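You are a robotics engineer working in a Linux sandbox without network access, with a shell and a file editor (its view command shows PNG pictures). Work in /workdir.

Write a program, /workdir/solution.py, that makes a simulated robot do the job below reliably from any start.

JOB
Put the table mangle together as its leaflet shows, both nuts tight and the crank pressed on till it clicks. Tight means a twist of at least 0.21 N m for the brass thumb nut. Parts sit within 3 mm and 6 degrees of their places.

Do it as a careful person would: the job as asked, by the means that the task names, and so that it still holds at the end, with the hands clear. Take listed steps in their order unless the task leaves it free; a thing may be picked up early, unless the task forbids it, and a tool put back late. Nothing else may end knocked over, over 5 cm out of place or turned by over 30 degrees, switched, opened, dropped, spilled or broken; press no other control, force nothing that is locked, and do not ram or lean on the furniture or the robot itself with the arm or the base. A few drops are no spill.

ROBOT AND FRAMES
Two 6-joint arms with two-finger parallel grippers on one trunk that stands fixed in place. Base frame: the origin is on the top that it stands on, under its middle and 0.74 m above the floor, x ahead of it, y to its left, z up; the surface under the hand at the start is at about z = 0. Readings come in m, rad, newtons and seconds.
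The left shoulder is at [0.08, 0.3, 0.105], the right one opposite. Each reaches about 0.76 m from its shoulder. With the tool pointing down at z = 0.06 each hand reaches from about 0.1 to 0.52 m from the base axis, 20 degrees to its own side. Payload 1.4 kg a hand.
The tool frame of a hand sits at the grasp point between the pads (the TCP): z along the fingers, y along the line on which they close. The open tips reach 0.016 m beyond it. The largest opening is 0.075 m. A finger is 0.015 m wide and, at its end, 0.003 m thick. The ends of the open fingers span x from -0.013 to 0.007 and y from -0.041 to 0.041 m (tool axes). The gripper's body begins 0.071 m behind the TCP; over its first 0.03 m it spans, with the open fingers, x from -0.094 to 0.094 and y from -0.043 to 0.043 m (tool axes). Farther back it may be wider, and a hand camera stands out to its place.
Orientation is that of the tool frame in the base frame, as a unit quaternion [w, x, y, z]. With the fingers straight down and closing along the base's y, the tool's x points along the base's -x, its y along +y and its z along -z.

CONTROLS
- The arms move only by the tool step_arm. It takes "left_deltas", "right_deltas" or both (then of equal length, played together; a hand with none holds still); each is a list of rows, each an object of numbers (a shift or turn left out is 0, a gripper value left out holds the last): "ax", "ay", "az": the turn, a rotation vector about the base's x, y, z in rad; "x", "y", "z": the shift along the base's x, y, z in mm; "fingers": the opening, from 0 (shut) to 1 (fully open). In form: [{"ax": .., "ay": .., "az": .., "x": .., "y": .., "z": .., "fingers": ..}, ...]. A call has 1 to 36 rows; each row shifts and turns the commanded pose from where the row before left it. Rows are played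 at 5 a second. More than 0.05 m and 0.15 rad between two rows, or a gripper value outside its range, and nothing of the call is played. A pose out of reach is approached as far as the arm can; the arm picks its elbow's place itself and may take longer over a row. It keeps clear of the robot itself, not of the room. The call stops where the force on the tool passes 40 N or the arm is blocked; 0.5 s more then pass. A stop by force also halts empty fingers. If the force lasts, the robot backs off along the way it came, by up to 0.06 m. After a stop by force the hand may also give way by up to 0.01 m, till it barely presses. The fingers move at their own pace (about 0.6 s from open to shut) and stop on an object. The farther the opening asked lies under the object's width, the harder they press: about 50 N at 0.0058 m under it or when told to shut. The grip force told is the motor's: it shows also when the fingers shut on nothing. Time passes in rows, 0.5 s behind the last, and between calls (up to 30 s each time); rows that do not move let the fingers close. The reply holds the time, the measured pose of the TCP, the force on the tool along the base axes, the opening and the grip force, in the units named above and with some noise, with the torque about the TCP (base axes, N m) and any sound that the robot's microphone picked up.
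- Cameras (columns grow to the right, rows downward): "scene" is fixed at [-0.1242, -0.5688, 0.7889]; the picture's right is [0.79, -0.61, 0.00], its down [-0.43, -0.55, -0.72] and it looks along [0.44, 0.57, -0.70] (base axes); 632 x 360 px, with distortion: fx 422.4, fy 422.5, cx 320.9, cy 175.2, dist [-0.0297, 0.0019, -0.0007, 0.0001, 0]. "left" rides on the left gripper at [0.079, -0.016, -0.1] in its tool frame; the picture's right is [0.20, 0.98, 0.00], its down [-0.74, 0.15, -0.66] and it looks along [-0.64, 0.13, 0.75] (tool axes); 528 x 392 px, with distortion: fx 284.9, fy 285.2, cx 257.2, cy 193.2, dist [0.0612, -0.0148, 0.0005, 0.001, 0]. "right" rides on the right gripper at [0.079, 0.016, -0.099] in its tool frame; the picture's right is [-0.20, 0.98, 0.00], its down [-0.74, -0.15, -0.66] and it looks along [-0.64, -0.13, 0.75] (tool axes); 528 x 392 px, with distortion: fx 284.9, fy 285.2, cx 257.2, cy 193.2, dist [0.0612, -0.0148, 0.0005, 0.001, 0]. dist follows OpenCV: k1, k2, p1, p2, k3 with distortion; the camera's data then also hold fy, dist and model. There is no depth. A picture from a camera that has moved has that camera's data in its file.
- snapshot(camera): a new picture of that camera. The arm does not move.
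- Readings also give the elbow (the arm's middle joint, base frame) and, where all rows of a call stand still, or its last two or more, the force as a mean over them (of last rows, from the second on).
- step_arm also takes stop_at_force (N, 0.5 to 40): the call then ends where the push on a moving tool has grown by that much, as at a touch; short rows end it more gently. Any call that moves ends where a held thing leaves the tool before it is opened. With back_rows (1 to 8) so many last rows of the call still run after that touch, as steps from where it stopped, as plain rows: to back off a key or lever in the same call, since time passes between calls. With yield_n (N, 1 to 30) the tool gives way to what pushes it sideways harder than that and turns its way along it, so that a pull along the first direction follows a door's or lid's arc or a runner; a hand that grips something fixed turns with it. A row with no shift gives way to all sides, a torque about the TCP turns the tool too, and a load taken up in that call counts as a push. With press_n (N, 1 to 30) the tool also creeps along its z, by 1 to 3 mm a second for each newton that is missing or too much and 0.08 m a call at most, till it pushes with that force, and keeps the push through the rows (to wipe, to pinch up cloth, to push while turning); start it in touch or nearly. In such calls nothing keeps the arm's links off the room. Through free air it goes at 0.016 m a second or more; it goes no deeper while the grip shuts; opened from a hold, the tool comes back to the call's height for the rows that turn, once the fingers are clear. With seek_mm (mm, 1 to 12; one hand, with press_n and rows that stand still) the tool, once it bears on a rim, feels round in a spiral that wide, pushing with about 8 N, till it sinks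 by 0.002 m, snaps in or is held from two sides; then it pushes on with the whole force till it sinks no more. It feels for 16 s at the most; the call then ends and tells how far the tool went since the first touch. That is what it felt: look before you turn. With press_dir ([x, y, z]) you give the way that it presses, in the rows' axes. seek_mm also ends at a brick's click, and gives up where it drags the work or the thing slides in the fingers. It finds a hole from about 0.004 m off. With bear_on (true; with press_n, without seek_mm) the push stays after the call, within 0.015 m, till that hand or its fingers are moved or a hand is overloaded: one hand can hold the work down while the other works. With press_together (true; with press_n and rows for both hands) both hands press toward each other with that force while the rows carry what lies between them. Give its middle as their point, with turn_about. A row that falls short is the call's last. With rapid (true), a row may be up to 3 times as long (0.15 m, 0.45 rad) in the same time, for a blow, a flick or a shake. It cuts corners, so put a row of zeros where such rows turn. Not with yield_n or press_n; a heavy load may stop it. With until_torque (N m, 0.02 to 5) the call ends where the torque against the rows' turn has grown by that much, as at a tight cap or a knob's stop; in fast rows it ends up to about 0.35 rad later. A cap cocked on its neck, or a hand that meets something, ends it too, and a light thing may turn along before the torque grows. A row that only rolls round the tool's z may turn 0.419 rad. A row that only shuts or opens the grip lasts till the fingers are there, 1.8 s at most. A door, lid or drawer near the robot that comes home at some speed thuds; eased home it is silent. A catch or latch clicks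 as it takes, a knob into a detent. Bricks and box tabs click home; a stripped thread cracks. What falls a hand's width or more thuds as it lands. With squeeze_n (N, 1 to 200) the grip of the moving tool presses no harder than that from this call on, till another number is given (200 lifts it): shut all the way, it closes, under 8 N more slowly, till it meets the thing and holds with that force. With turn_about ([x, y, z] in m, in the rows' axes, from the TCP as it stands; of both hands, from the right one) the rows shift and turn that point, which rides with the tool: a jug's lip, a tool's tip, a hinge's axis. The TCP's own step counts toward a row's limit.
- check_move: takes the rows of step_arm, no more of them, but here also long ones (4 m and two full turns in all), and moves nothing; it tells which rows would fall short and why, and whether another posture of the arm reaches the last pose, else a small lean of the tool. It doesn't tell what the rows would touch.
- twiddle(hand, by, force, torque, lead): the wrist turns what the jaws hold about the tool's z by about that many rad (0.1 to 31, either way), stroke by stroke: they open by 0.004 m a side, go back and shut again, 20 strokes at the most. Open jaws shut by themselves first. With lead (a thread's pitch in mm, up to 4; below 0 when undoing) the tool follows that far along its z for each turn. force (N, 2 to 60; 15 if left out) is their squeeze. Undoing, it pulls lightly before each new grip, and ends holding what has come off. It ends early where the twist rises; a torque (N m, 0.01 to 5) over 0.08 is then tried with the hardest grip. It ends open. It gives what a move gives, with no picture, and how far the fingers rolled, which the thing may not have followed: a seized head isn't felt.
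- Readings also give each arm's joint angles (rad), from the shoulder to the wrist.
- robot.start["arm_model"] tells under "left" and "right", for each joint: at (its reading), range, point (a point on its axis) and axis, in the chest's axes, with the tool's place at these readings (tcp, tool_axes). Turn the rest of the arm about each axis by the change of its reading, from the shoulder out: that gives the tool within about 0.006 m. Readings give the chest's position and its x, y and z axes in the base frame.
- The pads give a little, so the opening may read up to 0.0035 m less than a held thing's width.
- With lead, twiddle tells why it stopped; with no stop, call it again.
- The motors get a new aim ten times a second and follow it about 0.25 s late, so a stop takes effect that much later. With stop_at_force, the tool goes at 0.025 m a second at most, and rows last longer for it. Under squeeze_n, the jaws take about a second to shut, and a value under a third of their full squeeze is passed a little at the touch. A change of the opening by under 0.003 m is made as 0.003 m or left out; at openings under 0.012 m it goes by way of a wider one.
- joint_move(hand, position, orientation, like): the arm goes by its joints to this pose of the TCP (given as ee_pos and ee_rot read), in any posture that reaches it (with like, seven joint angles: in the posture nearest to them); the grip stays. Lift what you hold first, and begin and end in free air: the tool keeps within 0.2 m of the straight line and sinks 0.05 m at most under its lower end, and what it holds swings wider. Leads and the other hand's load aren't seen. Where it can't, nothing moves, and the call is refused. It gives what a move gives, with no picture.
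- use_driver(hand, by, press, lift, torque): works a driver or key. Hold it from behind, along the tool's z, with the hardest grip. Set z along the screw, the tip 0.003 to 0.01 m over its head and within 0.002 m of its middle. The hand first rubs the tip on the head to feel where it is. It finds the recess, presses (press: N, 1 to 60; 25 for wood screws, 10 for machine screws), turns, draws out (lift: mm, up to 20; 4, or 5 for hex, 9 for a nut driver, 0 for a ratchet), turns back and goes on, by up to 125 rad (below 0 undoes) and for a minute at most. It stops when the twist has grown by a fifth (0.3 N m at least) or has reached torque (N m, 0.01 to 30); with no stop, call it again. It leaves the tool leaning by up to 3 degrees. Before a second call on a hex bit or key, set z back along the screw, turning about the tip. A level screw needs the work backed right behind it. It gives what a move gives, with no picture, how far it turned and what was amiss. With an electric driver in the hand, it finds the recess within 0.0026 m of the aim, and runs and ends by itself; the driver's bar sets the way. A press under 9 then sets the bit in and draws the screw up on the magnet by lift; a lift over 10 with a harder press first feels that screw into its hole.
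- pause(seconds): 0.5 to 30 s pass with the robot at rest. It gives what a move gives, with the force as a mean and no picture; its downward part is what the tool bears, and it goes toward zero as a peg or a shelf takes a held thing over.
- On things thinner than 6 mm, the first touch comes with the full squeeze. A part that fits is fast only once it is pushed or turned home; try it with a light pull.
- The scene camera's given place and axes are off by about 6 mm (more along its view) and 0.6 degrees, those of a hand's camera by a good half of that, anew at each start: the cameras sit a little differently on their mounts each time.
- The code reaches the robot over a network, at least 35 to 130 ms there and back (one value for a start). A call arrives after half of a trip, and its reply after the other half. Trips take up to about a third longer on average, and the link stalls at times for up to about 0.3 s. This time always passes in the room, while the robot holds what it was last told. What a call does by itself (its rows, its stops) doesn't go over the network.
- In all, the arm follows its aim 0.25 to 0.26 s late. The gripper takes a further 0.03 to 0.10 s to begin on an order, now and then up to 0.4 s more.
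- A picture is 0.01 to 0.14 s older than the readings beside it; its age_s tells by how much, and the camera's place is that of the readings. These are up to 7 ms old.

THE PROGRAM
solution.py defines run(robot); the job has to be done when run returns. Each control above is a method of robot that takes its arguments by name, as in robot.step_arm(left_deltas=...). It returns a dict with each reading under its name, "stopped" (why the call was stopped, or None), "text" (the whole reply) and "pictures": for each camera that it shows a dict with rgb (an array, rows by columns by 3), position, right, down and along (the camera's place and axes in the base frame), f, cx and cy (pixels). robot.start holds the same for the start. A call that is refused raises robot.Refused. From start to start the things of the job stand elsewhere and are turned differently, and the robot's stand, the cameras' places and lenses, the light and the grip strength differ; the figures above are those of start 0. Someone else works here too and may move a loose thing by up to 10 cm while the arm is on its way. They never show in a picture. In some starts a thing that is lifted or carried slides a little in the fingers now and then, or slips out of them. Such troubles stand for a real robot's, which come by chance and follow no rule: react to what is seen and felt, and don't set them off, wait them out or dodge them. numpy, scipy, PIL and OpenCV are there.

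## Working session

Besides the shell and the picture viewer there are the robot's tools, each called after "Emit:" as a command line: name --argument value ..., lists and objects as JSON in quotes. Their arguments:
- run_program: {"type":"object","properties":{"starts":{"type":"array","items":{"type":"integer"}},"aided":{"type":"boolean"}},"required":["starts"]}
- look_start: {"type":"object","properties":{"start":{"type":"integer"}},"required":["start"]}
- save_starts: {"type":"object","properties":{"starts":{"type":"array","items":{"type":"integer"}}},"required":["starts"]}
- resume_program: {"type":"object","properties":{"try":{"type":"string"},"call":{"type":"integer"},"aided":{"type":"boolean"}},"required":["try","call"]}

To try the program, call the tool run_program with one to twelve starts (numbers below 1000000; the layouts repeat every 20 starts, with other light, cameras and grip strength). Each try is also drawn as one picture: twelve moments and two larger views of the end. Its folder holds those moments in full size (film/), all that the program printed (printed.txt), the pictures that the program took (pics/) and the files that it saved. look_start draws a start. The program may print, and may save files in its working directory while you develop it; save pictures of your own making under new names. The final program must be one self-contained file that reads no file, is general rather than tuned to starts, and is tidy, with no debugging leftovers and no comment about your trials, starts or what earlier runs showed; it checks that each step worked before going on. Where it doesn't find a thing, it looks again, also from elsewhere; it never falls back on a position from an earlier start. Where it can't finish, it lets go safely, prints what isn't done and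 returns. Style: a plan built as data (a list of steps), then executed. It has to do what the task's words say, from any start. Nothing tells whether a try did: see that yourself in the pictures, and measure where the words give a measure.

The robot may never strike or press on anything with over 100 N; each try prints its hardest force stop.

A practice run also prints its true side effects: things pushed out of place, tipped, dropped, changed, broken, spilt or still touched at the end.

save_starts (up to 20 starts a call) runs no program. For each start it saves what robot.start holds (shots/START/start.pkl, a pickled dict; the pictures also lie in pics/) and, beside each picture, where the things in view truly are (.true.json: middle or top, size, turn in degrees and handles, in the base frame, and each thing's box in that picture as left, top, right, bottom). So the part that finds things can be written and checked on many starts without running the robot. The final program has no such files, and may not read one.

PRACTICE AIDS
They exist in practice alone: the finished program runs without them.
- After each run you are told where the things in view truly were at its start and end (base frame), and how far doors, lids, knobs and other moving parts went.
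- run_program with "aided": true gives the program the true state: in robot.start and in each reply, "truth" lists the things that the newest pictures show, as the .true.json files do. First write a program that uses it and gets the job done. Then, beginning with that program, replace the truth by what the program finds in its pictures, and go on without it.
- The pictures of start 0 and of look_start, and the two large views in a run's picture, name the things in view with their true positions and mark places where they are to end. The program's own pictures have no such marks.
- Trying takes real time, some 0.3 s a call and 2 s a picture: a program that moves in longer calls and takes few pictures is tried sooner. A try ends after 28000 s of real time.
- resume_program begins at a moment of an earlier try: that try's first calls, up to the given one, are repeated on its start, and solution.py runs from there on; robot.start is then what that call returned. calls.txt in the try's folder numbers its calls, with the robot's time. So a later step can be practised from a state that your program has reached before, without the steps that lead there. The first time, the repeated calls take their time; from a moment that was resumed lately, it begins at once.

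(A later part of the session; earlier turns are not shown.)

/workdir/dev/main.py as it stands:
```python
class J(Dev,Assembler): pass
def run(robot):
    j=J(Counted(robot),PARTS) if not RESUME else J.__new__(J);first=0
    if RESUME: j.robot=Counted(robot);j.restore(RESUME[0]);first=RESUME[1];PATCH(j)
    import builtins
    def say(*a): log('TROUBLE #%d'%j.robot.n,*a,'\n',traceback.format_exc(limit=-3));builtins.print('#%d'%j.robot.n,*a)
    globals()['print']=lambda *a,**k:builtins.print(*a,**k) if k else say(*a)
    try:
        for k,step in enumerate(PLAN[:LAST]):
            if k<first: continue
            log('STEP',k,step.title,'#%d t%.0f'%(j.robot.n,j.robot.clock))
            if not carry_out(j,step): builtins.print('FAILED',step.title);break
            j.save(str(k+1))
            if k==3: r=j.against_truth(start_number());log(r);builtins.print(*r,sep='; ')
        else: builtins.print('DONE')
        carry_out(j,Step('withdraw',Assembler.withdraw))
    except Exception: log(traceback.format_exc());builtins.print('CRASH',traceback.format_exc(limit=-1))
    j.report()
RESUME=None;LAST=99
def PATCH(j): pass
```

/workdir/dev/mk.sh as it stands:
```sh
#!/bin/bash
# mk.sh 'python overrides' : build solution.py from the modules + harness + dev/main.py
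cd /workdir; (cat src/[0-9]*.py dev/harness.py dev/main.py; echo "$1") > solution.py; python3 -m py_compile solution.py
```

```bash
cd /workdir; dev/mk.sh ''; grep -h "twist" runs/022_start2/log.txt | cut -c1-110 | awk 'NR%4==0 || /sq [34]/' | head -30
```

```text
  #649 t1189 k3 z 170.3 sq 12 twist [0.13 0.09] right off [0. 0. 0.] [0. 0. 0.] F [-1.2 -3.9  0.2] gap 27.4 W 
  #678 t1247 k7 z 168.8 sq 12 twist [0.09 0.12] right off [0. 0. 0.] [0. 0. 0.] F [-3.  -5.9 -0.2] gap 27.4 W 
  #711 t1308 k11 z 167.4 sq 12 twist [0.07 0.14] right off [0. 0. 0.] [0. 0. 0.] F [-2.1 -6.   0.2] gap 27.4 W
  #749 t1372 k15 z 165.6 sq 30 twist [0.07 0.12 0.12 0.07 0.03 0.17 0.08 0.08] right off [0. 0. 0.] [0. 0. 0.]
  #757 t1384 k16 z 165.1 sq 32 twist [0.16 0.3  0.4 ] right off [0. 0. 0.] [0. 0. 0.] F [8.9 2.6 0.6] gap 26.8
  #788 t1444 k2 z 169.9 sq 12 twist [0.07 0.05] left off [0. 0. 0.] [0. 0. 0.] F [-3.6 -0.4 -3.3] gap 27.4 W 0
  #818 t1503 k6 z 168.2 sq 12 twist [0.07 0.08] left off [0. 0. 0.] [0. 0. 0.] F [-3.2 -0.9 -1.1] gap 27.2 W 0
  #854 t1567 k10 z 166.8 sq 12 twist [0.08 0.1 ] left off [0. 0. 0.] [0. 0. 0.] F [-2.2 -0.2  0.6] gap 27.2 W 
  #888 t1630 k14 z 165.3 sq 30 twist [ 0.08  0.09  0.06 -0.01  0.09  0.1   0.08 -0.06] left off [0. 0. 0.] [0.
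  #901 t1648 k15 z 164.8 sq 32 twist [0.13 0.1  0.08 0.13 0.2  0.27 0.5 ] left off [0. 0. 0.] [0. 0. 0.] F [-5
```

Emit:
run_program --starts '[2,5,11,16,4,8,0,6]'

```text
start 2: the program ran to its end; ended at 2045 s after 1188 calls; force stops 0; side effects: none; picture: runs/023_start2/film.png
truly, at the start (base frame, m): mangle frame middle [0.434, 0.007, 0.091], turned -91.0 degrees; bronze bearing middle [0.238, -0.443, 0.012], turned 8.0 degrees; pressure block middle [0.319, -0.255, 0.023], turned -94.0 degrees; coil spring middle [0.373, -0.259, 0.017], turned -94.0 degrees; bronze bearing middle [0.256, -0.323, 0.016], turned -94.0 degrees; pressure block middle [0.314, -0.327, 0.023], turned -94.0 degrees; coil spring middle [0.368, -0.33, 0.017], turned -94.0 degrees; wooden roller middle [0.214, -0.017, 0.032], turned 6.0 degrees; rubber roller middle [0.291, -0.02, 0.032], turned 6.0 degrees; feed board middle [0.317, 0.31, 0.015], turned 5.0 degrees; feed board middle [0.325, 0.23, 0.015], turned 5.0 degrees; top beam middle [0.309, 0.401, 0.02], turned 5.0 degrees; brass thumb nut middle [0.425, -0.262, 0.012], turned -94.0 degrees; brass thumb nut middle [0.42, -0.334, 0.012], turned -94.0 degrees; mangle crank middle [0.49, -0.302, 0.015], turned -5.0 degrees; small parts tray middle [0.381, -0.295, 0.006], turned -94.0 degrees
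truly, at the end (base frame, m): mangle frame middle [0.434, 0.007, 0.091], turned -91.0 degrees; pressure block middle [0.431, -0.117, 0.121], turned -91.0 degrees; coil spring middle [0.429, -0.117, 0.14], turned -91.0 degrees; wooden roller middle [0.433, 0.006, 0.058], turned -1.0 degrees; rubber roller middle [0.434, -0.002, 0.102], turned -1.0 degrees; feed board middle [0.485, 0.006, 0.077], turned 89.0 degrees; feed board middle [0.382, 0.009, 0.077], turned -91.0 degrees; top beam middle [0.433, 0.008, 0.171], turned -91.0 degrees; brass thumb nut middle [0.413, 0.132, 0.173], turned -59.0 degrees; mangle crank middle [0.48, -0.302, 0.015], turned -3.0 degrees
frame 1/0.1; MISSING feed board
#934 fit the front feed board: the feed board is not where it was
#1073 fit the crank: the fingers did not close on the crank as they should
#1090 fit the crank: the fingers did not close on the crank as they should
#1110 fit the crank: the fingers did not close on the crank as they should
#1125 fit the crank: the fingers did not close on the crank as they should
#1144 fit the crank: the fingers did not close on the crank as they should
#1164 fit the crank: the fingers did not close on the crank as they should
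#1184 fit the crank: the fingers did not close on the crank as they should
FAILED fit the crank

start 5: the program ran to its end; ended at 1809 s after 863 calls; force stops 0; side effects: none; picture: runs/023_start5/film.png
truly, at the start (base frame, m): mangle frame middle [0.446, 0.106, 0.091], turned -89.0 degrees; bronze bearing middle [0.265, -0.242, 0.016], turned 8.0 degrees; pressure block middle [0.325, -0.209, 0.023], turned -91.0 degrees; coil spring middle [0.379, -0.209, 0.017], turned -91.0 degrees; bronze bearing middle [0.161, -0.303, 0.012], turned 120.0 degrees; pressure block middle [0.324, -0.281, 0.023], turned -91.0 degrees; coil spring middle [0.378, -0.281, 0.017], turned -91.0 degrees; wooden roller middle [0.232, 0.049, 0.032], turned 0.0 degrees; rubber roller middle [0.308, 0.038, 0.032], turned 0.0 degrees; feed board middle [0.319, 0.417, 0.015], turned -3.0 degrees; feed board middle [0.315, 0.337, 0.015], turned -3.0 degrees; top beam middle [0.323, 0.509, 0.02], turned -3.0 degrees; brass thumb nut middle [0.431, -0.21, 0.012], turned -91.0 degrees; brass thumb nut middle [0.43, -0.282, 0.012], turned -91.0 degrees; mangle crank middle [0.499, -0.246, 0.015], turned -2.0 degrees; small parts tray middle [0.389, -0.245, 0.006], turned -91.0 degrees
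truly, at the end (base frame, m): mangle frame middle [0.446, 0.106, 0.091], turned -89.0 degrees; pressure block middle [0.448, -0.018, 0.121], turned -89.0 degrees; coil spring middle [0.446, -0.017, 0.141], turned 174.0 degrees; pressure block middle [0.444, 0.229, 0.121], turned 91.0 degrees; coil spring middle [0.442, 0.229, 0.141], turned -15.0 degrees; wooden roller middle [0.446, 0.106, 0.058], turned 1.0 degrees; rubber roller middle [0.447, 0.095, 0.102], turned 1.0 degrees; feed board middle [0.32, 0.42, 0.015], turned -3.0 degrees; feed board middle [0.315, 0.34, 0.015], turned -3.0 degrees; top beam middle [0.36, 0.134, 0.026], turned -91.0 degrees; brass thumb nut middle [0.431, -0.21, 0.012], turned -91.0 degrees; brass thumb nut middle [0.43, -0.282, 0.012], turned -91.0 degrees; mangle crank middle [0.499, -0.246, 0.015], turned -2.0 degrees
frame 3/0.3; MISSING bearing; spring 6/0
#171 fit the left bearing: the bearing is not to be found
#207 fit the left bearing: the bearing is not to be found
#246 fit the left bearing: the bearing is not to be found
#280 fit the left bearing: the bearing is not to be found
#315 fit the left bearing: the bearing is not to be found
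#717 fit the left spring: a pose is out of the arm's reach
#723 fit the left spring: the arm did not get where it was sent
#726 fit the left spring: the arm did not get where it was sent
#729 fit the left spring: the arm did not get where it was sent
#736 fit the top beam: row 1 steps farther than a row can; nothing moved
#758 fit the top beam: row 1 steps farther than a row can; nothing moved
#791 fit the top beam: the arm did not get where it was sent
#805 fit the top beam: the arm did not get where it was sent
#825 fit the top beam: the top beam does not sit in its place
#855 fit the top beam: row 17 steps farther than a row can; nothing moved
#856 fit the top beam: row 17 steps farther than a row can; nothing moved
FAILED fit the top beam

start 11: the program ran to its end; ended at 1603 s after 657 calls; force stops 0; side effects: none; picture: runs/023_start11/film.png
truly, at the start (base frame, m): mangle frame middle [0.445, 0.11, 0.091], turned -87.0 degrees; bronze bearing middle [0.246, -0.16, 0.016], turned 85.0 degrees; pressure block middle [0.306, -0.19, 0.023], turned -93.0 degrees; coil spring middle [0.36, -0.192, 0.017], turned -93.0 degrees; bronze bearing middle [0.156, -0.339, 0.012], turned -38.0 degrees; pressure block middle [0.303, -0.262, 0.023], turned -93.0 degrees; coil spring middle [0.357, -0.264, 0.017], turned -93.0 degrees; wooden roller middle [0.219, 0.052, 0.032], turned 1.0 degrees; rubber roller middle [0.295, 0.042, 0.032], turned 1.0 degrees; feed board middle [0.315, 0.424, 0.015], turned 11.0 degrees; feed board middle [0.329, 0.345, 0.015], turned 11.0 degrees; top beam middle [0.298, 0.514, 0.02], turned 11.0 degrees; brass thumb nut middle [0.412, -0.194, 0.012], turned -93.0 degrees; brass thumb nut middle [0.409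, -0.266, 0.012], turned -93.0 degrees; mangle crank middle [0.479, -0.233, 0.015], turned -4.0 degrees; small parts tray middle [0.369, -0.229, 0.006], turned -93.0 degrees
truly, at the end (base frame, m): mangle frame middle [0.445, 0.11, 0.091], turned -87.0 degrees; coil spring middle [0.36, -0.192, 0.017], turned -93.0 degrees; bronze bearing middle [0.438, 0.234, 0.046], turned 93.0 degrees; wooden roller middle [0.444, 0.111, 0.058], turned 3.0 degrees; rubber roller middle [0.446, 0.101, 0.102], turned 3.0 degrees; feed board middle [0.315, 0.424, 0.015], turned 11.0 degrees; feed board middle [0.329, 0.345, 0.015], turned 11.0 degrees; top beam middle [0.298, 0.514, 0.02], turned 11.0 degrees; brass thumb nut middle [0.412, -0.194, 0.012], turned -93.0 degrees; brass thumb nut middle [0.409, -0.266, 0.012], turned -93.0 degrees; mangle crank middle [0.479, -0.233, 0.015], turned -4.0 degrees
frame 2/0.2; bearing 7/1; MISSING bearing; top beam 45/0; feed board 21/0
#174 fit the left bearing: the bearing is not where it was
#387 fit the left pressure block: the pressure block is not to be found
#453 fit the left pressure block: the pressure block is not to be found
#491 fit the left pressure block: the pressure block is not to be found
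#537 fit the left pressure block: the pressure block is not to be found
#575 fit the left pressure block: the pressure block is not to be found
#616 fit the left pressure block: the pressure block is not to be found
#656 fit the left pressure block: the pressure block is not to be found
FAILED fit the left pressure block

start 16: the program ran to its end; ended at 2564 s after 1429 calls; force stops 0; side effects: none; picture: runs/023_start16/film.png
truly, at the start (base frame, m): mangle frame middle [0.453, 0.054, 0.091], turned -82.0 degrees; bronze bearing middle [0.254, -0.359, 0.016], turned -172.0 degrees; pressure block middle [0.295, -0.248, 0.023], turned -82.0 degrees; coil spring middle [0.349, -0.241, 0.017], turned -82.0 degrees; bronze bearing middle [0.235, -0.294, 0.016], turned 108.0 degrees; pressure block middle [0.305, -0.32, 0.023], turned -82.0 degrees; coil spring middle [0.358, -0.312, 0.017], turned -82.0 degrees; wooden roller middle [0.23, 0.05, 0.032], turned 0.0 degrees; rubber roller middle [0.306, 0.038, 0.032], turned 0.0 degrees; feed board middle [0.343, 0.388, 0.015], turned 7.0 degrees; feed board middle [0.353, 0.309, 0.015], turned 7.0 degrees; top beam middle [0.331, 0.479, 0.02], turned 7.0 degrees; brass thumb nut middle [0.4, -0.234, 0.012], turned -82.0 degrees; brass thumb nut middle [0.41, -0.305, 0.012], turned -82.0 degrees; mangle crank middle [0.473, -0.26, 0.015], turned 7.0 degrees; small parts tray middle [0.364, -0.276, 0.006], turned -82.0 degrees
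truly, at the end (base frame, m): mangle frame middle [0.453, 0.054, 0.091], turned -82.0 degrees; pressure block middle [0.437, 0.177, 0.12], turned 98.0 degrees; wooden roller middle [0.454, 0.055, 0.058], turned 8.0 degrees; rubber roller middle [0.454, 0.044, 0.102], turned 8.0 degrees; feed board middle [0.401, 0.047, 0.077], turned -82.0 degrees; feed board middle [0.504, 0.061, 0.077], turned 98.0 degrees; top beam middle [0.452, 0.055, 0.171], turned -82.0 degrees; brass thumb nut middle [0.493, -0.065, 0.173], turned -86.0 degrees; brass thumb nut middle [0.414, 0.174, 0.173], turned -22.0 degrees; mangle crank middle [0.47, -0.261, 0.015], turned 7.0 degrees
frame 3/0.1
#1108 fit the crank: the fingers did not close on the crank as they should
#1175 fit the crank: the crank is not to be found
#1225 fit the crank: the crank is not to be found
#1274 fit the crank: the crank is not to be found
#1325 fit the crank: the crank is not to be found
#1371 fit the crank: the crank is not to be found
#1428 fit the crank: the crank is not to be found
FAILED fit the crank

start 4: the program ran to its end; ended at 1845 s after 807 calls; force stops 0; side effects: none; picture: runs/023_start4/film.png
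truly, at the start (base frame, m): mangle frame middle [0.39, -0.033, 0.091], turned -93.0 degrees; bronze bearing middle [0.202, -0.37, 0.016], turned -142.0 degrees; pressure block middle [0.271, -0.358, 0.023], turned -89.0 degrees; coil spring middle [0.325, -0.357, 0.017], turned -89.0 degrees; bronze bearing middle [0.065, -0.453, 0.012], turned 176.0 degrees; pressure block middle [0.273, -0.43, 0.023], turned -89.0 degrees; coil spring middle [0.327, -0.429, 0.017], turned -89.0 degrees; wooden roller middle [0.164, -0.115, 0.032], turned 6.0 degrees; rubber roller middle [0.241, -0.118, 0.032], turned 6.0 degrees; feed board middle [0.277, 0.301, 0.015], turned -1.0 degrees; feed board middle [0.276, 0.221, 0.015], turned -1.0 degrees; top beam middle [0.278, 0.393, 0.02], turned -1.0 degrees; brass thumb nut middle [0.377, -0.356, 0.012], turned -89.0 degrees; brass thumb nut middle [0.379, -0.428, 0.012], turned -89.0 degrees; mangle crank middle [0.446, -0.39, 0.015], turned 0.0 degrees; long parts tray middle [0.277, 0.311, 0.006], turned -91.0 degrees
truly, at the end (base frame, m): mangle frame middle [0.39, -0.033, 0.091], turned -93.0 degrees; pressure block middle [0.397, 0.091, 0.121], turned 87.0 degrees; pressure block middle [0.384, -0.157, 0.121], turned -93.0 degrees; coil spring middle [0.384, -0.157, 0.141], turned -57.0 degrees; wooden roller middle [0.389, -0.031, 0.058], turned -3.0 degrees; rubber roller middle [0.39, -0.046, 0.102], turned -3.0 degrees; feed board middle [0.277, 0.301, 0.015], turned -1.0 degrees; feed board middle [0.276, 0.221, 0.015], turned -1.0 degrees; top beam middle [0.278, 0.393, 0.02], turned -1.0 degrees; brass thumb nut middle [0.377, -0.356, 0.012], turned -89.0 degrees; brass thumb nut middle [0.379, -0.428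, 0.012], turned -89.0 degrees; mangle crank middle [0.446, -0.39, 0.015], turned 0.0 degrees
frame 1/0.2; MISSING bearing; MISSING pressure block
#171 fit the left bearing: the bearing is not to be found
#213 fit the left bearing: the bearing is not to be found
#532 fit the right spring: the spring is not to be found
#599 fit the left spring: the spring is not to be found
#632 fit the left spring: the spring is not to be found
#671 fit the left spring: the spring is not to be found
#704 fit the left spring: the spring is not to be found
#740 fit the left spring: the spring is not to be found
#775 fit the left spring: the spring is not to be found
#806 fit the left spring: the spring is not to be found
FAILED fit the left spring

start 8: the program ran to its end; ended at 1894 s after 1100 calls; force stops 0; side effects: none; picture: runs/023_start8/film.png
truly, at the start (base frame, m): mangle frame middle [0.391, 0.123, 0.091], turned -87.0 degrees; bronze bearing middle [0.204, -0.167, 0.016], turned -72.0 degrees; pressure block middle [0.252, -0.203, 0.023], turned -92.0 degrees; coil spring middle [0.306, -0.205, 0.017], turned -92.0 degrees; bronze bearing middle [0.204, -0.293, 0.016], turned 142.0 degrees; pressure block middle [0.249, -0.275, 0.023], turned -92.0 degrees; coil spring middle [0.303, -0.277, 0.017], turned -92.0 degrees; wooden roller middle [0.178, 0.058, 0.032], turned 1.0 degrees; rubber roller middle [0.254, 0.049, 0.032], turned 1.0 degrees; feed board middle [0.291, 0.449, 0.015], turned -4.0 degrees; feed board middle [0.285, 0.369, 0.015], turned -4.0 degrees; top beam middle [0.297, 0.54, 0.02], turned -4.0 degrees; brass thumb nut middle [0.358, -0.207, 0.012], turned -92.0 degrees; brass thumb nut middle [0.355, -0.279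, 0.012], turned -92.0 degrees; mangle crank middle [0.424, -0.245, 0.015], turned -3.0 degrees; small parts tray middle [0.315, -0.241, 0.006], turned -92.0 degrees
truly, at the end (base frame, m): mangle frame middle [0.391, 0.123, 0.091], turned -87.0 degrees; pressure block middle [0.385, 0.247, 0.121], turned 93.0 degrees; coil spring middle [0.385, 0.247, 0.141], turned -27.0 degrees; wooden roller middle [0.391, 0.124, 0.058], turned 3.0 degrees; rubber roller middle [0.393, 0.114, 0.102], turned 3.0 degrees; feed board middle [0.443, 0.126, 0.077], turned 93.0 degrees; feed board middle [0.34, 0.121, 0.077], turned -88.0 degrees; top beam middle [0.39, 0.124, 0.171], turned -87.0 degrees; brass thumb nut middle [0.42, 0.001, 0.173], turned -100.0 degrees; brass thumb nut middle [0.363, 0.246, 0.173], turned -48.0 degrees; mangle crank middle [0.422, -0.245, 0.015], turned -2.0 degrees
frame 2/0.1; crank 7/1
#889 fit the front feed board: no clear way
#889 fit the front feed board: no clear way
#889 fit the front feed board: no clear way
#996 fit the crank: the fingers did not close on the crank as they should
#1013 fit the crank: the fingers did not close on the crank as they should
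#1033 fit the crank: the fingers did not close on the crank as they should
#1049 fit the crank: the fingers did not close on the crank as they should
#1067 fit the crank: the fingers did not close on the crank as they should
#1082 fit the crank: the fingers did not close on the crank as they should
#1097 fit the crank: the fingers did not close on the crank as they should
FAILED fit the crank

start 0: the program ran to its end; ended at 311 s after 121 calls; force stops 0; side effects: none; picture: runs/023_start0/film.png
truly, at the start (base frame, m): mangle frame middle [0.441, 0.012, 0.091], turned -87.0 degrees; bronze bearing middle [0.236, -0.321, 0.016], turned -101.0 degrees; pressure block middle [0.295, -0.297, 0.023], turned -82.0 degrees; coil spring middle [0.349, -0.29, 0.017], turned -82.0 degrees; bronze bearing middle [0.223, -0.271, 0.016], turned 109.0 degrees; pressure block middle [0.305, -0.368, 0.023], turned -82.0 degrees; coil spring middle [0.358, -0.361, 0.017], turned -82.0 degrees; wooden roller middle [0.212, -0.027, 0.032], turned 7.0 degrees; rubber roller middle [0.289, -0.029, 0.032], turned 7.0 degrees; feed board middle [0.326, 0.315, 0.015], turned -2.0 degrees; feed board middle [0.323, 0.235, 0.015], turned -2.0 degrees; top beam middle [0.33, 0.407, 0.02], turned -2.0 degrees; brass thumb nut middle [0.4, -0.283, 0.012], turned -82.0 degrees; brass thumb nut middle [0.41, -0.354, 0.012], turned -82.0 degrees; mangle crank middle [0.473, -0.309, 0.015], turned 7.0 degrees; small parts tray middle [0.364, -0.324, 0.006], turned -82.0 degrees
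truly, at the end (base frame, m): mangle frame middle [0.441, 0.012, 0.091], turned -87.0 degrees; bronze bearing middle [0.236, -0.321, 0.016], turned -101.0 degrees; pressure block middle [0.295, -0.297, 0.023], turned -82.0 degrees; coil spring middle [0.349, -0.29, 0.017], turned -82.0 degrees; bronze bearing middle [0.224, -0.285, 0.012], turned 102.0 degrees; pressure block middle [0.304, -0.368, 0.023], turned -82.0 degrees; coil spring middle [0.358, -0.361, 0.017], turned -82.0 degrees; wooden roller middle [0.212, -0.027, 0.032], turned 7.0 degrees; rubber roller middle [0.289, -0.029, 0.032], turned 7.0 degrees; feed board middle [0.326, 0.315, 0.015], turned -2.0 degrees; feed board middle [0.323, 0.235, 0.015], turned -2.0 degrees; top beam middle [0.33, 0.407, 0.02], turned -2.0 degrees; brass thumb nut middle [0.4, -0.283, 0.012], turned -82.0 degrees; brass thumb nut middle [0.41, -0.354, 0.012], turned -82.0 degrees
frame 1/0.5
#103 fit the right bearing: the bearing is not where it was
#108 fit the right bearing: no way to bring the bearing to its place
#110 fit the right bearing: no way to bring the bearing to its place
#112 fit the right bearing: no way to bring the bearing to its place
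#114 fit the right bearing: no way to bring the bearing to its place
#116 fit the right bearing: no way to bring the bearing to its place
#118 fit the right bearing: no way to bring the bearing to its place
FAILED fit the right bearing

start 6: the program crashed; ended at 879 s after 419 calls; force stops 0; side effects: mangle block0 is still touched; picture: runs/023_start6/film.png
truly, at the start (base frame, m): mangle frame middle [0.454, 0.116, 0.091], turned -96.0 degrees; bronze bearing middle [0.154, -0.276, 0.012], turned 77.0 degrees; pressure block middle [0.306, -0.204, 0.023], turned -90.0 degrees; coil spring middle [0.36, -0.204, 0.017], turned -90.0 degrees; bronze bearing middle [0.251, -0.297, 0.016], turned -119.0 degrees; pressure block middle [0.306, -0.276, 0.023], turned -90.0 degrees; coil spring middle [0.36, -0.276, 0.017], turned -90.0 degrees; wooden roller middle [0.212, 0.117, 0.032], turned 0.0 degrees; rubber roller middle [0.288, 0.106, 0.032], turned 0.0 degrees; feed board middle [0.357, 0.434, 0.015], turned -1.0 degrees; feed board middle [0.356, 0.354, 0.015], turned -1.0 degrees; top beam middle [0.358, 0.526, 0.02], turned -1.0 degrees; brass thumb nut middle [0.412, -0.204, 0.012], turned -90.0 degrees; brass thumb nut middle [0.412, -0.276, 0.012], turned -90.0 degrees; mangle crank middle [0.48, -0.24, 0.015], turned -1.0 degrees; small parts tray middle [0.37, -0.24, 0.006], turned -90.0 degrees
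truly, at the end (base frame, m): mangle frame middle [0.454, 0.116, 0.091], turned -96.0 degrees; pressure block middle [0.306, -0.205, 0.064], turned -90.0 degrees; coil spring middle [0.36, -0.204, 0.017], turned -90.0 degrees; bronze bearing middle [0.441, -0.007, 0.046], turned -96.0 degrees; pressure block middle [0.441, -0.007, 0.12], turned -96.0 degrees; coil spring middle [0.36, -0.276, 0.017], turned -90.0 degrees; wooden roller middle [0.453, 0.116, 0.058], turned -6.0 degrees; rubber roller middle [0.454, 0.107, 0.102], turned -6.0 degrees; feed board middle [0.357, 0.434, 0.015], turned -1.0 degrees; feed board middle [0.356, 0.354, 0.015], turned -1.0 degrees; top beam middle [0.358, 0.526, 0.02], turned -1.0 degrees; brass thumb nut middle [0.412, -0.204, 0.012], turned -90.0 degrees; brass thumb nut middle [0.412, -0.276, 0.012], turned -90.0 degrees; mangle crank middle [0.48, -0.24, 0.015], turned -1.0 degrees; small parts tray middle [0.37, -0.24, 0.006], turned -90.0 degrees; yellow t-shirt middle [0.383, -0.451, 0.032], its own corners (two of the hem, then the upper outer ends) [[0.304, -0.455, 0.001], [0.376, -0.447, 0.001], [0.432, -0.549, 0.001], [0.328, -0.374, 0.001]], the middle of its top edge [0.467, -0.473, 0.005], 21% lying open
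 pressure block is not to be found
#419 fit the left pressure block: SVD did not converge
#419 fit the left pressure block: 'x' must be finite, check for nan or inf values
#419 fit the left pressure block: 'x' must be finite, check for nan or inf values
#419 fit the left pressure block: 'x' must be finite, check for nan or inf values
#419 fit the left pressure block: 'x' must be finite, check for nan or inf values
#419 fit the left pressure block: 'x' must be finite, check for nan or inf values
CRASH Traceback (most recent call last):
  File "scipy/spatial/_ckdtree.pyx", line 794, in scipy.spatial._ckdtree.cKDTree.query
ValueError: 'x' must be finite, check for nan or inf values

  r = _umath_linalg.det(a, signature=signature)
Traceback (most recent call last):
  File "solution.py", line 2625, in run
    j.report()
    ~~~~~~~~^^
  File "solution.py", line 2566, in report
    for t in s.things: log('   thing',t.name,short(relative(s.frame,t)) if getattr(t,'seat',None) else short(t.placed()))
                                                                                                       ~~~~~^^^^^^^^^^^^
  File "solution.py", line 2547, in short
    def short(T): v=as_motion(T);return '%s %s'%(np.round(v[:3],1),np.round(v[3:]/DEG,1))
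                    ~~~~~~~~~^^^
  File "solution.py", line 46, in as_motion
    return np.r_[pose[:3, 3], Rotation.from_matrix(pose[:3, :3]).as_rotvec()]
                              ~~~~~~~~~~~~~~~~~~~~^^^^^^^^^^^^^^
  File "scipy/spatial/transform/_rotation.pyx", line 1159, in scipy.spatial.transform._rotation.Rotation.from_matrix
numpy.linalg.LinAlgError: SVD did not converge
```

```bash
cd /workdir; grep -v "      play\|       match\|       tried" runs/023_start6/log.txt | awk '/STEP 9/{f=1} f' | cut -c1-200 | head -70
```

```text
STEP 9 fit the left pressure block #330 t633
    #336 l frame sup 0.75 n 109 fit [-0.1  0.5 -1.3] [0.  0.1 0.1] d 455
   SIGHT #336 left 0.9s []
    #338 l frame sup 0.64 n 95 fit [-1.7 -0.  -0.9] [ 0.   0.1 -0.1] d 396
   SIGHT #338 left 0.6s []
    #340 l frame sup 0.61 n 181 fit [0.4 0.5 0. ] [-0.   0.1  0. ] d 358
   SIGHT #340 left 1.7s []
    #342 l frame sup 0.62 n 435 fit [ 0.2  1.  -0.4] [ 0.1 -0.1  0.1] d 433
   SIGHT #342 left 2.0s []
    #344 l frame sup 0.66 n 514 fit [-0.2  0.6  0.6] [-0.1 -0.   0. ] d 614
   SIGHT #344 left 2.4s []
    #346 l frame sup 0.64 n 423 fit [-0.9 -1.  -0.1] [-0.   0.2 -0.1] d 320
   SIGHT #346 left 1.8s []
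    #348 l frame sup 0.53 n 425 fit [ 0.8 -0.3  0.5] [ 0.1 -0.1 -0. ] d 347
   SIGHT #348 left 1.4s []
   SIGHT #351 left 2.0s []
   SIGHT #355 right 1.5s []
    #358 l frame sup 0.61 n 297 fit [-1.4 -1.7 -0.2] [-0.1  0.2 -0.1] d 339
   SIGHT #358 left 0.3s []
    #361 l frame sup 0.65 n 459 fit [ 0.6 -0.6  0.8] [-0.1 -0.1 -0. ] d 329
   SIGHT #361 left 2.0s []
   SIGHT #364 right 0.4s []
    #367 l frame sup 0.57 n 186 fit [-2.  -0.7 -0.2] [ 0.   0.3 -0.1] d 274
   SIGHT #367 left 1.4s []
   SIGHT #370 right 1.4s []
    #373 l frame sup 0.62 n 556 fit [-0.2 -1.1  0. ] [-0.  -0.1 -0.1] d 330
   SIGHT #373 left 1.9s []
TROUBLE #373 fit the left pressure block: the pressure block is not to be found 
 Traceback (most recent call last):
  File "solution.py", line 2243, in fit
    self.confirm(part, part.seat is None and self.insert(self.bring(part, seat), seat))
                                                         ~~~~~~~~~~^^^^^^^^^^^^
  File "solution.py", line 2225, in bring
    self.locate(part)
    ~~~~~~~~~~~^^^^^^
  File "solution.py", line 1939, in locate
    raise Trouble(f"the {part.name} is not to be found")
<run_path>.Trouble: the pressure block is not to be found

    #375 l frame sup 0.65 n 99 fit [-1.2  0.1 -0.7] [ 0.   0.1 -0. ] d 397
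   SIGHT #375 left 0.7s []
    #377 l frame sup 0.58 n 84 fit [ 0.3  1.9 -0.5] [ 0.2 -0.1  0.1] d 315
   SIGHT #377 left 1.2s []
    #379 l frame sup 0.68 n 17 fit [ 0.1  1.2 -0.6] [0.1 0.  0.1] d 412
   SIGHT #379 left 1.2s []
    #381 l frame sup 0.68 n 391 fit [-0.5  0.7 -0.8] [ 0.1 -0.   0.1] d 605
   SIGHT #381 left 2.3s []
    #383 l frame sup 0.55 n 497 fit [-0.6 -0.5  0.4] [ 0.   0.1 -0. ] d 332
   SIGHT #383 left 1.5s []
   SIGHT #386 right 0.3s []
    #388 r frame sup 0.00 n 2 fit [0. 0. 0.] [0. 0. 0.] d 676
   SIGHT #388 right 1.2s []
    #391 l frame sup 0.56 n 498 fit [-0.8 -2.1 -0.4] [-0.2  0.1 -0.1] d 439
   SIGHT #391 left 0.9s []
    #394 l frame sup 0.62 n 338 fit [ 0.6  1.1 -0. ] [ 0.2 -0.1  0.1] d 338
   SIGHT #394 left 2.2s []
    #396 l frame sup 0.67 n 401 fit [ 0.  -1.2  0.2] [-0.  -0.1 -0.1] d 316
   SIGHT #396 left 1.4s []
    #398 l frame sup 0.65 n 496 fit [-0.2 -1.2  0.5] [-0.1  0.   0. ] d 347
   SIGHT #398 left 0.5s []
    #402 r frame sup 0.00 n 7 fit [0. 0. 0.] [0. 0. 0.] d 573
   SIGHT #402 right 2.0s [('pressure block', '0.99', (304, -200, 2))]
    #402 r pressure block sup 0.74 n 175 fit [ 0.1 -1.4 -2.8] [-0.5  1.3 -0.2] d 357
   SIGHT #404 right 1.1s [('pressure block', '1.12', (304, -205, 1)), ('pressure block', '1.04', (304, -205, 2))]
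    #404 r pressure block sup 0.75 n 175 fit [-0.6  2.5 -3.5] [-0.7 -0.1 -0.7] d 222
  PLAN 1.6 L [] w15 pick 53/0.06 seat 52/0.98
    #409 l frame sup 0.70 n 287 fit [ 0.  -1.5  1.1] [-0.3 -0.4 -0. ] d 445
    #409 l pressure block sup 0.63 n 157 fit [-4.8 -3.6  2.5] [-0.4 -1.3  5.5] d 151
    #411 l frame sup 0.61 n 324 fit [-0.5 -1.5  0.5] [-0.1 -0.2 -0.1] d 447
    #411 l pressure block sup 0.63 n 162 fit [-3.7  0.6 -0.7] [ 0.1 -0.1 -2.2] d 145
```

```bash
cd /workdir; cat src/50_belief.py
```

```text
# ----------------------------------------------------------------------------
# What is believed: one Kalman filter over the arms' errors and the things' poses
# ----------------------------------------------------------------------------

def sigmas(millimetres, degrees):
    return np.r_[np.ones(3) * millimetres, np.ones(3) * degrees * DEG]


class Body:
    """Something with a pose on a parent: the table (None), an arm or another body."""

    def __init__(self, name, solid, local, parent=None):
        self.name, self.solid, self.local, self.parent = name, solid, local, parent
        self.slots = None

    def placed(self, change=None):
        pose = self.local if change is None else self.local @ motion(change[self.slots])
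        return pose if self.parent is None else self.parent.placed(change) @ pose

    def correct(self, change):
        self.local = self.local @ motion(change)


def lineage(body):
    return [] if body is None else [body] + lineage(body.parent)


def relative(a, b, change=None):
    return b.placed(change) if a is None else inverse(a.placed(change)) @ b.placed(change)


class Belief:
    def __init__(self):
        self.bodies, self.covariance = [], np.zeros((0, 0))

    def add(self, body, sigma):
        known = len(self.covariance)
        body.slots = np.arange(known, known + len(sigma))
        self.bodies.append(body)
        self.covariance = np.pad(self.covariance, (0, len(sigma)))
        self.loosen(body.slots, sigma)
        return body

    def loosen(self, slots, sigma, keep=1.0):
        """Keep a share of the present errors and add new ones."""
        self.covariance[slots] *= keep
        self.covariance[:, slots] *= keep
        self.covariance[slots, slots] += np.square(sigma)

    def assume(self, body, parent, local):
        """Take a body to be exactly at a pose on a parent."""
        body.parent, body.local = parent, local
        self.loosen(body.slots, np.zeros(6), keep=0.0)

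    def widen(self, body, covariance):
        self.covariance[np.ix_(body.slots, body.slots)] += covariance

    def slope(self, a, b):
        """How the pose of b, seen from a, changes with each error."""
        size = len(self.covariance)
        slope, back = np.zeros((6, size)), inverse(relative(a, b))
        for body in set(lineage(a)) ^ set(lineage(b)):
            for slot in body.slots:
                step = back @ relative(a, b, 1e-6 * (np.arange(size) == slot))
                slope[:, slot] = 1e6 * np.r_[step[:3, 3], step[2, 1], step[0, 2], step[1, 0]]
        return slope

    def doubt(self, a, b):
        slope = self.slope(a, b)
        return slope @ self.covariance @ slope.T

    def learn(self, slope, information, evidence):
        """Take in a measurement of slope @ errors, given in information form."""
        cross = self.covariance @ slope.T
        gain = cross @ np.linalg.inv(np.eye(len(slope)) + information @ slope @ cross)
        change = gain @ evidence
        self.covariance = self.covariance - gain @ information @ cross.T
        self.covariance = (self.covariance + self.covariance.T) / 2
        for body in self.bodies:
            body.correct(change[body.slots])


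# ----------------------------------------------------------------------------
# Driving an arm whose joints are springs with friction
# ----------------------------------------------------------------------------

OFFSET_SIGMA = np.array([0.8, 0.9, 0.8, 2.8, 1.5, 3.5]) * DEG
TOOL_SIGMA = 5.0
SLACK_SIGMA = np.array([0.07, 0.05, 0.05, 0.09, 0.12, 0.09]) * DEG
BACKLASH = np.array([0.13, 0, 0, 0, 0.02, 0.04]) * DEG
FRICTION = np.array([0.15, 0.33, 0.2, 0.27, 0.24, 0.22]) * DEG
STIFFNESS = np.array([80.0, 80, 80, 10, 10, 10]) * 1000
AIM_SIGMA = sigmas(0.5, 0.08)
LEVER = np.array([450.0, 450, 350, 250, 170, 100])


class Trouble(Exception):
    """Something did not go as planned."""


class Arm:
    """An arm, and as a body of the belief its tool frame.

    Joint angles are the true ones; only `aim` and `link` are in the motors' terms.
    """

    def __init__(self, hand, belief, reading):
        self.name, self.belief = hand, belief
        self.load = self.grasp = self.escape = None
        self.parent = belief.add(Body("base", None, arm_base(hand)), sigmas((14, 9, 7), (0.35, 0.65, 0.5)))
        self.error = np.zeros(12)
        belief.add(self, np.r_[OFFSET_SIGMA, SLACK_SIGMA])
        self.camera = belief.add(Body("camera", None, camera_mount(hand), self), sigmas((2.5, 2.5, 3.5), 0.25))
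        self.link = self.motors(reading)
        self.aim, self.push = link_poses(arm_base(hand), self.link)[-1], np.zeros(6)
        self.bias, self.band, self.weight, self.weighs_at = np.zeros(6), FRICTION.copy(), 0.0, np.zeros(3)
        self.drive_doubt = np.diag(np.square(np.r_[np.full(6, 0.2 * DEG), 0.3 * FRICTION, 0]))
        self.gap = FULL_GAP
        self.read(reading)
        belief.learn(belief.slope(None, self)[:3], np.eye(3) / TOOL_SIGMA ** 2, np.zeros(3))

    @property
    def offsets(self):
        return self.error[:6] + self.error[6:]

    @property
    def joints(self):
        return self.link + self.offsets

    @property
    def solid(self):
        return fingers_solid(round(self.gap, 1))

    @property
    def burden(self):
        """Points on the load, in the tool's frame."""
        return None if self.load is None else apply(self.load.local, self.load.kind.load)

    def placed(self, change=None):
        extra = 0 if change is None else change[self.slots[:6]] + change[self.slots[6:]]
        return link_poses(self.parent.placed(change), self.joints + extra)[-1]

    def correct(self, change):
        self.error = self.error + change

    def solve(self, tool):
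        return solve_joints(self.parent.local, tool)

    def room(self, joints):
        return joint_room(joints - self.offsets)

    def motors(self, reading):
        w, x, y, z = reading[self.name + "_ee_rot"]
        pose = shift(*1000 * np.array(reading[self.name + "_ee_pos"]))
        pose[:3, :3] = Rotation.from_quat([x, y, z, w]).as_matrix()
        return solve_joints(arm_base(self.name), pose)

    def read(self, reading):
        self.follow(self.motors(reading))
        self.gap = 1000 * reading[self.name + "_finger_gap"]
        self.force = np.array(reading[self.name + "_ft_force"])
        self.torque = np.array(reading[self.name + "_wrist_torque"])

    def follow(self, motors):
        self.motor_joints = motors
        self.link = np.clip(self.link, motors - BACKLASH, motors + BACKLASH)

    def lead(self, joints, force, point):
        """How far the joints' aims must lead for the tool to exert a force at one of its points."""
        poses = link_poses(self.parent.local, joints)
        levers = apply(poses[-1], point) - np.array([pose[:3, 3] for pose in poses[:6]])
        return (np.cross(levers, force) * [pose[:3, axis] for pose, axis in zip(poses, AXES)]).sum(1) / STIFFNESS

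    def bear(self, weight, point):
        self.weight, self.weighs_at = weight, point
        self.drive_doubt[12] = self.drive_doubt[:, 12] = 0
        self.drive_doubt[12, 12] = (0.25 * weight) ** 2

    def rows(self, path, fingers, leads):
        """The rows for a path of joint angles; each joint is led by what friction and loads hold back."""
        rows, last = [], self.joints
        for joints, lead in zip(path, np.broadcast_to(leads, path.shape)):
            moving = np.abs(joints - last) * LEVER > 0.2
            self.push = np.where(moving, np.sign(joints - last), self.push)
            last = np.where(moving, joints, last)
            lead = lead + self.bias + self.push * self.band + self.lead(joints, self.weight * Z, self.weighs_at)
            aim = link_poses(arm_base(self.name), joints - self.offsets + lead)[-1]
            step = np.round((aim - self.aim)[:3, 3], 1)
            spin = np.round(Rotation.from_matrix(aim[:3, :3] @ self.aim[:3, :3].T).as_rotvec(), 3)
            self.aim[:3, 3] += step
            self.aim[:3, :3] = turn(spin)[:3, :3] @ self.aim[:3, :3]
            rows.append(dict(zip(("x", "y", "z", "ax", "ay", "az"), map(float, [*step, *spin]))))
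            if fingers is not None:
                rows[-1]["fingers"] = float(np.clip(fingers / FULL_GAP, 0, 1))
        return rows

    def lose_aim(self):
        """The robot has cut a move short, so that its aim is known only from where the arm rests."""
        lead = self.bias + self.push * self.band + self.lead(self.joints, self.weight * Z, self.weighs_at)
        self.aim = link_poses(arm_base(self.name), self.motor_joints + lead)[-1]
        self.drive_doubt[:6, :6] += np.diag(FRICTION ** 2)

    def travelled(self, distance):
        """After a move the small errors are partly new."""
        keep = 0.99 * math.exp(-distance / 0.3)
        self.error[6:] *= keep
        self.belief.loosen(self.slots[6:], SLACK_SIGMA * math.sqrt(1 - keep ** 2), keep)
        drift = (0.012 + 0.08 * (1 - keep)) * DEG
        self.drive_doubt += np.diag(np.square(np.r_[np.full(6, drift), 0.015 * FRICTION, 0]))

    def learn_drive(self, moved):
        """A joint that was moved in free air rests on an edge of its friction band."""
        base = arm_base(self.name)
        command = solve_joints(base, self.aim)
        scatter = np.array([solve_joints(base, self.aim @ motion(step)) - command for step in np.diag(AIM_SIGMA)])[:, moved]
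        slope = np.c_[np.eye(6), np.diag(self.push), self.lead(self.joints, Z, self.weighs_at)][moved]
        surprise = (command - self.motor_joints)[moved] - slope @ np.r_[self.bias, self.band, self.weight]
        cross = self.drive_doubt @ slope.T
        trust = np.linalg.inv(slope @ cross + scatter.T @ scatter + (0.06 * DEG) ** 2 * np.eye(len(slope)))
        if np.isfinite(trust).all():
            gain = cross @ trust / max(1.0, math.sqrt(surprise @ trust @ surprise) / 4)
            change = gain @ surprise
            self.bias, self.weight = self.bias + change[:6], self.weight + change[12]
            self.band = np.clip(self.band + change[6:12], 0.2 * FRICTION, 3 * FRICTION)
            self.drive_doubt -= (gain @ cross.T + cross @ gain.T) / 2
```

```bash
cd /workdir; cat src/70_robot.py
```

```text
# ----------------------------------------------------------------------------
# Moving and looking
# ----------------------------------------------------------------------------

PARKED = {hand: np.array([0.95 * side, -0.45, 1.0, 1.35, 0, 0]) for hand, side in SIDE.items()}
GOOD_FIT, FRAME_FIT, REST_FIT = 0.3, 0.42, 0.38
CLUTTER = 60.0


class Blocked(Trouble):
    """There is no clear way, and nothing has moved."""


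class Dropped(Trouble):
    """The part has left the fingers."""


class Station:
    """The robot, and all that is known of the table before it."""

    def __init__(self, robot, kinds):
        self.robot, self.belief = robot, Belief()
        self.arms = {hand: Arm(hand, self.belief, robot.start) for hand in SIDE}
        self.frame, *self.parts = [self.belief.add(Part(kind), np.zeros(6)) for kind in (FRAMES, *kinds)]
        self.things, self.zones, self.clicks = [], [], 0

    def other(self, arm):
        return self.arms["left" if arm.name == "right" else "right"]

    def space(self, arm, without=(), parked=False, coming=()):
        """An arm's free space with the other one parked, or as it is and in the postures to come."""
        other = self.other(arm)
        placed = [(thing.solid, thing.placed()) for thing in self.things if thing is not arm.load and thing not in without]
        return Space(arm, placed, self.zones, other, PARKED[other.name] if parked else [other.joints, *coming])

    def call(self, control, **arguments):
        reply = getattr(self.robot, control)(**arguments)
        for arm in self.arms.values():
            arm.read(reply)
        self.clicks += "click" in reply["text"] or "snap" in reply["text"]
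        return reply

    def play(self, arm, path, fingers=None, free=True, leads=0.0, **options):
        """Go along a path of joint angles; `free` tells that nothing is touched on the way."""
        path = np.atleast_2d(path)
        if (arm.room(path) < -0.35).any():
            raise Trouble("a pose is out of the arm's reach")
        start = arm.joints
        for first in range(0, len(path), 36):
            piece, piece_leads = path[first:first + 36], np.broadcast_to(leads, path.shape)[first:first + 36]
            rows = arm.rows(piece, fingers, piece_leads)
            if len(piece) > 1:
                arm.link = piece[-2] - arm.offsets
            try:
                reply = self.call("step_arm", **{arm.name + "_deltas": rows}, **options)
            except self.robot.Refused as refusal:
                self.call("pause", seconds=0.5)
                arm.lose_aim()
                raise Trouble(str(refusal)) from None
            if reply["stopped"]:
                arm.aim = link_poses(arm_base(arm.name), arm.motor_joints)[-1]
                raise (Dropped if "left the tool" in reply["stopped"] else Trouble)(reply["stopped"])
            if "out of reach" in reply["text"]:
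                arm.lose_aim()
                free = False
        arm.travelled(np.abs(np.diff([start, *path], axis=0)).sum(0).max())
        moved = np.abs(path - start).max(0) * LEVER > 0.2
        if free and moved.any():
            arm.learn_drive(moved)

    def straight(self, arm, tool, step=8.0, **options):
        """Move the tool along a straight line, by so many mm a row."""
        start = arm.placed()
        distance, angle = apart(start, tool)
        count = int(max(distance, 250 * angle) / step) + 1
        self.play(arm, arm.solve(np.array([blend(start, tool, (k + 1) / count) for k in range(count)])), **options)

    def settle(self, arm, tool, tolerance=0.6, tries=5, loose=Z):
        """Correct what friction leaves of a move, mainly across the loose way; tells how far off the tool still is."""
        for attempt in range(tries + 1):
            error = (arm.placed() - tool)[:3, 3]
            off = math.hypot(np.linalg.norm(error - 0.65 * (error @ loose) * loose), 40 * apart(arm.placed(), tool)[1])
            if off < tolerance or attempt == tries:
                return off
            self.straight(arm, tool)

    def travel(self, arm, joints, fingers=None, space=None):
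        """Go through free air to a posture, with the fingers narrowed before or widened after."""
        if fingers is not None and fingers < arm.gap - 3:
            self.set_fingers(arm, fingers)
        space, load = space or self.space(arm), arm.burden
        route = space.route(arm.joints, joints, arm.gap, load) or space.route(arm.joints, joints, arm.gap, load, margin=7)
        if route is None:
            raise Blocked("no clear way")
        self.play(arm, joint_path(arm, arm.joints, route, 1.0 if load is None else 0.6))
        if self.settle(arm, link_poses(arm.parent.local, joints)[-1], 2.5, 2) > 12:
            raise Trouble("the arm did not get where it was sent")
        if fingers is not None and fingers > arm.gap + 3:
            self.set_fingers(arm, fingers)

    def park(self, arm):
        if np.abs(arm.joints - PARKED[arm.name]).max() > 0.15:
            self.travel(arm, PARKED[arm.name])

    def set_fingers(self, arm, gap, **options):
        rows = [{"fingers": float(np.clip(gap / FULL_GAP, 0, 1))}, {}]
        self.call("step_arm", **{arm.name + "_deltas": rows}, **options)

    def snapshot(self, arm):
        shot = Shot(self.robot.snapshot(camera=arm.name)["pictures"][arm.name])
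        arm.follow(solve_joints(arm_base(arm.name), shot.read @ inverse(camera_mount(arm.name))))
        return shot

    def in_sight(self, arm, without=None):
        """The solids that can hide something from an arm's camera, with their poses in it."""
        back, other = inverse(arm.camera.placed()), self.other(arm)
        solids = [(body.solid, body) for body in (arm, other, *self.things) if body is not without]
        return [(solid, back @ body.placed()) for solid, body in (*solids, (OWN_PALM, arm), (WRIST, other))]

    def suppose(self, part, parent, pose, sigma):
        self.belief.assume(part, parent, pose)
        self.belief.widen(part, part.wobble(sigma))

    def measure(self, arm, shot, body):
        """Fit a body to a picture and, if it is there, learn from that. Tells whether it was."""
        pose, slope = relative(arm.camera, body), self.belief.slope(arm.camera, body)
        extents, rough = np.ptp(body.solid.corners, axis=0), 0.2 if body is self.frame or body is arm else 0.6
        line = pose[:3, :3].T @ apply(pose, body.solid.marks.mean(0))
        spans = np.maximum(np.roll(extents, 1), np.roll(extents, 2))
        noise = np.diag(np.square([0.2] * 3 + list(rough * 1.3 / spans)))
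        noise[:3, :3] += np.outer(line, line) * (rough / np.median(extents)) ** 2
        prior = slope @ self.belief.covariance @ slope.T + noise + np.diag(np.square([0.4] * 3 + list(0.4 / spans)))
        least, fair = (FRAME_FIT, 0.48) if body is self.frame else (GOOD_FIT, 0.58)
        others = self.in_sight(arm, body)
        fit = best_fit(shot, body.solid, pose, prior, others, least + 0.1)
        if body is not arm and fit.support < fair and fit.count >= FEW_EDGES:
            wide = best_fit(shot, body.solid, pose, prior + body.straying(), others, fair + 0.1)
            if wide.support > max(fit.support + 0.15, 0.5) and wide.count >= 40:
                fit, prior = wide, prior + body.straying()
                self.belief.widen(body, body.straying())
                self.strayed(body, wide)
        self.noted(arm, shot, body, pose, fit)
        if fit.support < least or fit.count < FEW_EDGES:
            return False
        soften = np.linalg.inv(np.eye(6) + 0.5 * fit.information @ noise)
        evidence = (fit.information + np.linalg.inv(prior)) @ fit.values
        self.belief.learn(slope, 0.5 * soften @ fit.information, 0.5 * soften @ evidence)
        return True

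    def look(self, arm, *bodies):
        """Take a picture and measure the frame and the bodies in it; tells whether all of these were there."""
        shot = self.snapshot(arm)
        if self.frame not in bodies:
            self.measure(arm, shot, self.frame)
        return all([self.measure(arm, shot, body) for body in bodies])

    def take_view(self, arm, joints, points, worth, hiding, coming=()):
        """Go to the best of some postures for seeing points; worth(rows, eyes, shown) rates some of them."""
        cameras, other = link_poses(arm.parent.local, joints)[-1] @ arm.camera.local, self.other(arm)
        backs = np.linalg.inv(cameras)
        seen = apply(backs, points)
        shown = unhidden(arm.name, seen)

        def ranked(rows):
            effort = 0.05 * np.abs(joints[rows] - arm.joints).sum(1)
            return rows[np.argsort(effort - worth(rows, cameras[rows, :3, 3], shown[rows]))]

        solids = [(thing.solid, thing.placed()) for thing in (*hiding, other)] + [(WRIST, other.placed())]
        space, order, clear = self.space(arm, coming=coming), ranked(np.arange(len(joints))), []
        for first in range(0, len(order), 80):
            batch = order[first:first + 80]
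            clear += list(batch[space.clearance(joints[batch], FULL_GAP, floor=CLUTTER) > 18][:7])
            if len(clear) > 50:
                break
        for k in clear:
            shown[k] &= unblocked([(solid, backs[k] @ pose) for solid, pose in solids], seen[k])
        for k in ranked(np.array(clear, int))[:6]:
            with suppress(Blocked):
                self.travel(arm, joints[k], FULL_GAP, space)
                return True
        return False

    def view(self, arm, body, unlike=(), coming=()):
        """Take the camera to where it learns most about a body, in a posture unlike the given ones."""
        pose, marks = body.placed(), body.solid.marks
        doubt = self.belief.doubt(None if body is self.frame else self.frame, body)
        joints = viewpoints(arm, apply(pose, marks.mean(0)), (160, 210, 270, 340))
        novelty = np.zeros(len(joints))
        if len(unlike):
            novelty = np.linalg.norm((joints[:, None] - unlike) * (1.5, 1, 1, 1, 1, 0.5), axis=2).min(1).clip(0, 1.4)

        def worth(rows, eyes, shown):
            return 2 * sharpness(doubt, marks, apply(inverse(pose), eyes), shown) + 2 * shown.mean(1) + 0.8 * novelty[rows]

        hiding = [thing for thing in self.things if thing is not body]
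        return self.take_view(arm, joints, apply(pose, marks), worth, hiding, coming)

    def inspect(self, arm, body, unlike=()):
        """Look at a body from a good place; tells whether it was there."""
        return self.view(arm, body, unlike) and self.look(arm, body)

    def calibrate_camera(self, arm):
        """Find how the camera sits on its mount from the fingers in its pictures."""
        for gap in (25, 50, FULL_GAP):
            self.set_fingers(arm, gap)
            self.measure(arm, self.snapshot(arm), arm)

    def calibrate_arms(self):
        """Find each arm's errors from the frame, seen with the wrist in unlike postures."""
        for arm in self.arms.values():
            self.park(self.other(arm))
            taken, good = [arm.joints], 0
            while good < 5:
                good += self.inspect(arm, self.frame, taken)
                taken.append(arm.joints)
                if len(taken) > 12:
                    raise Trouble("the frame cannot be made out")
```

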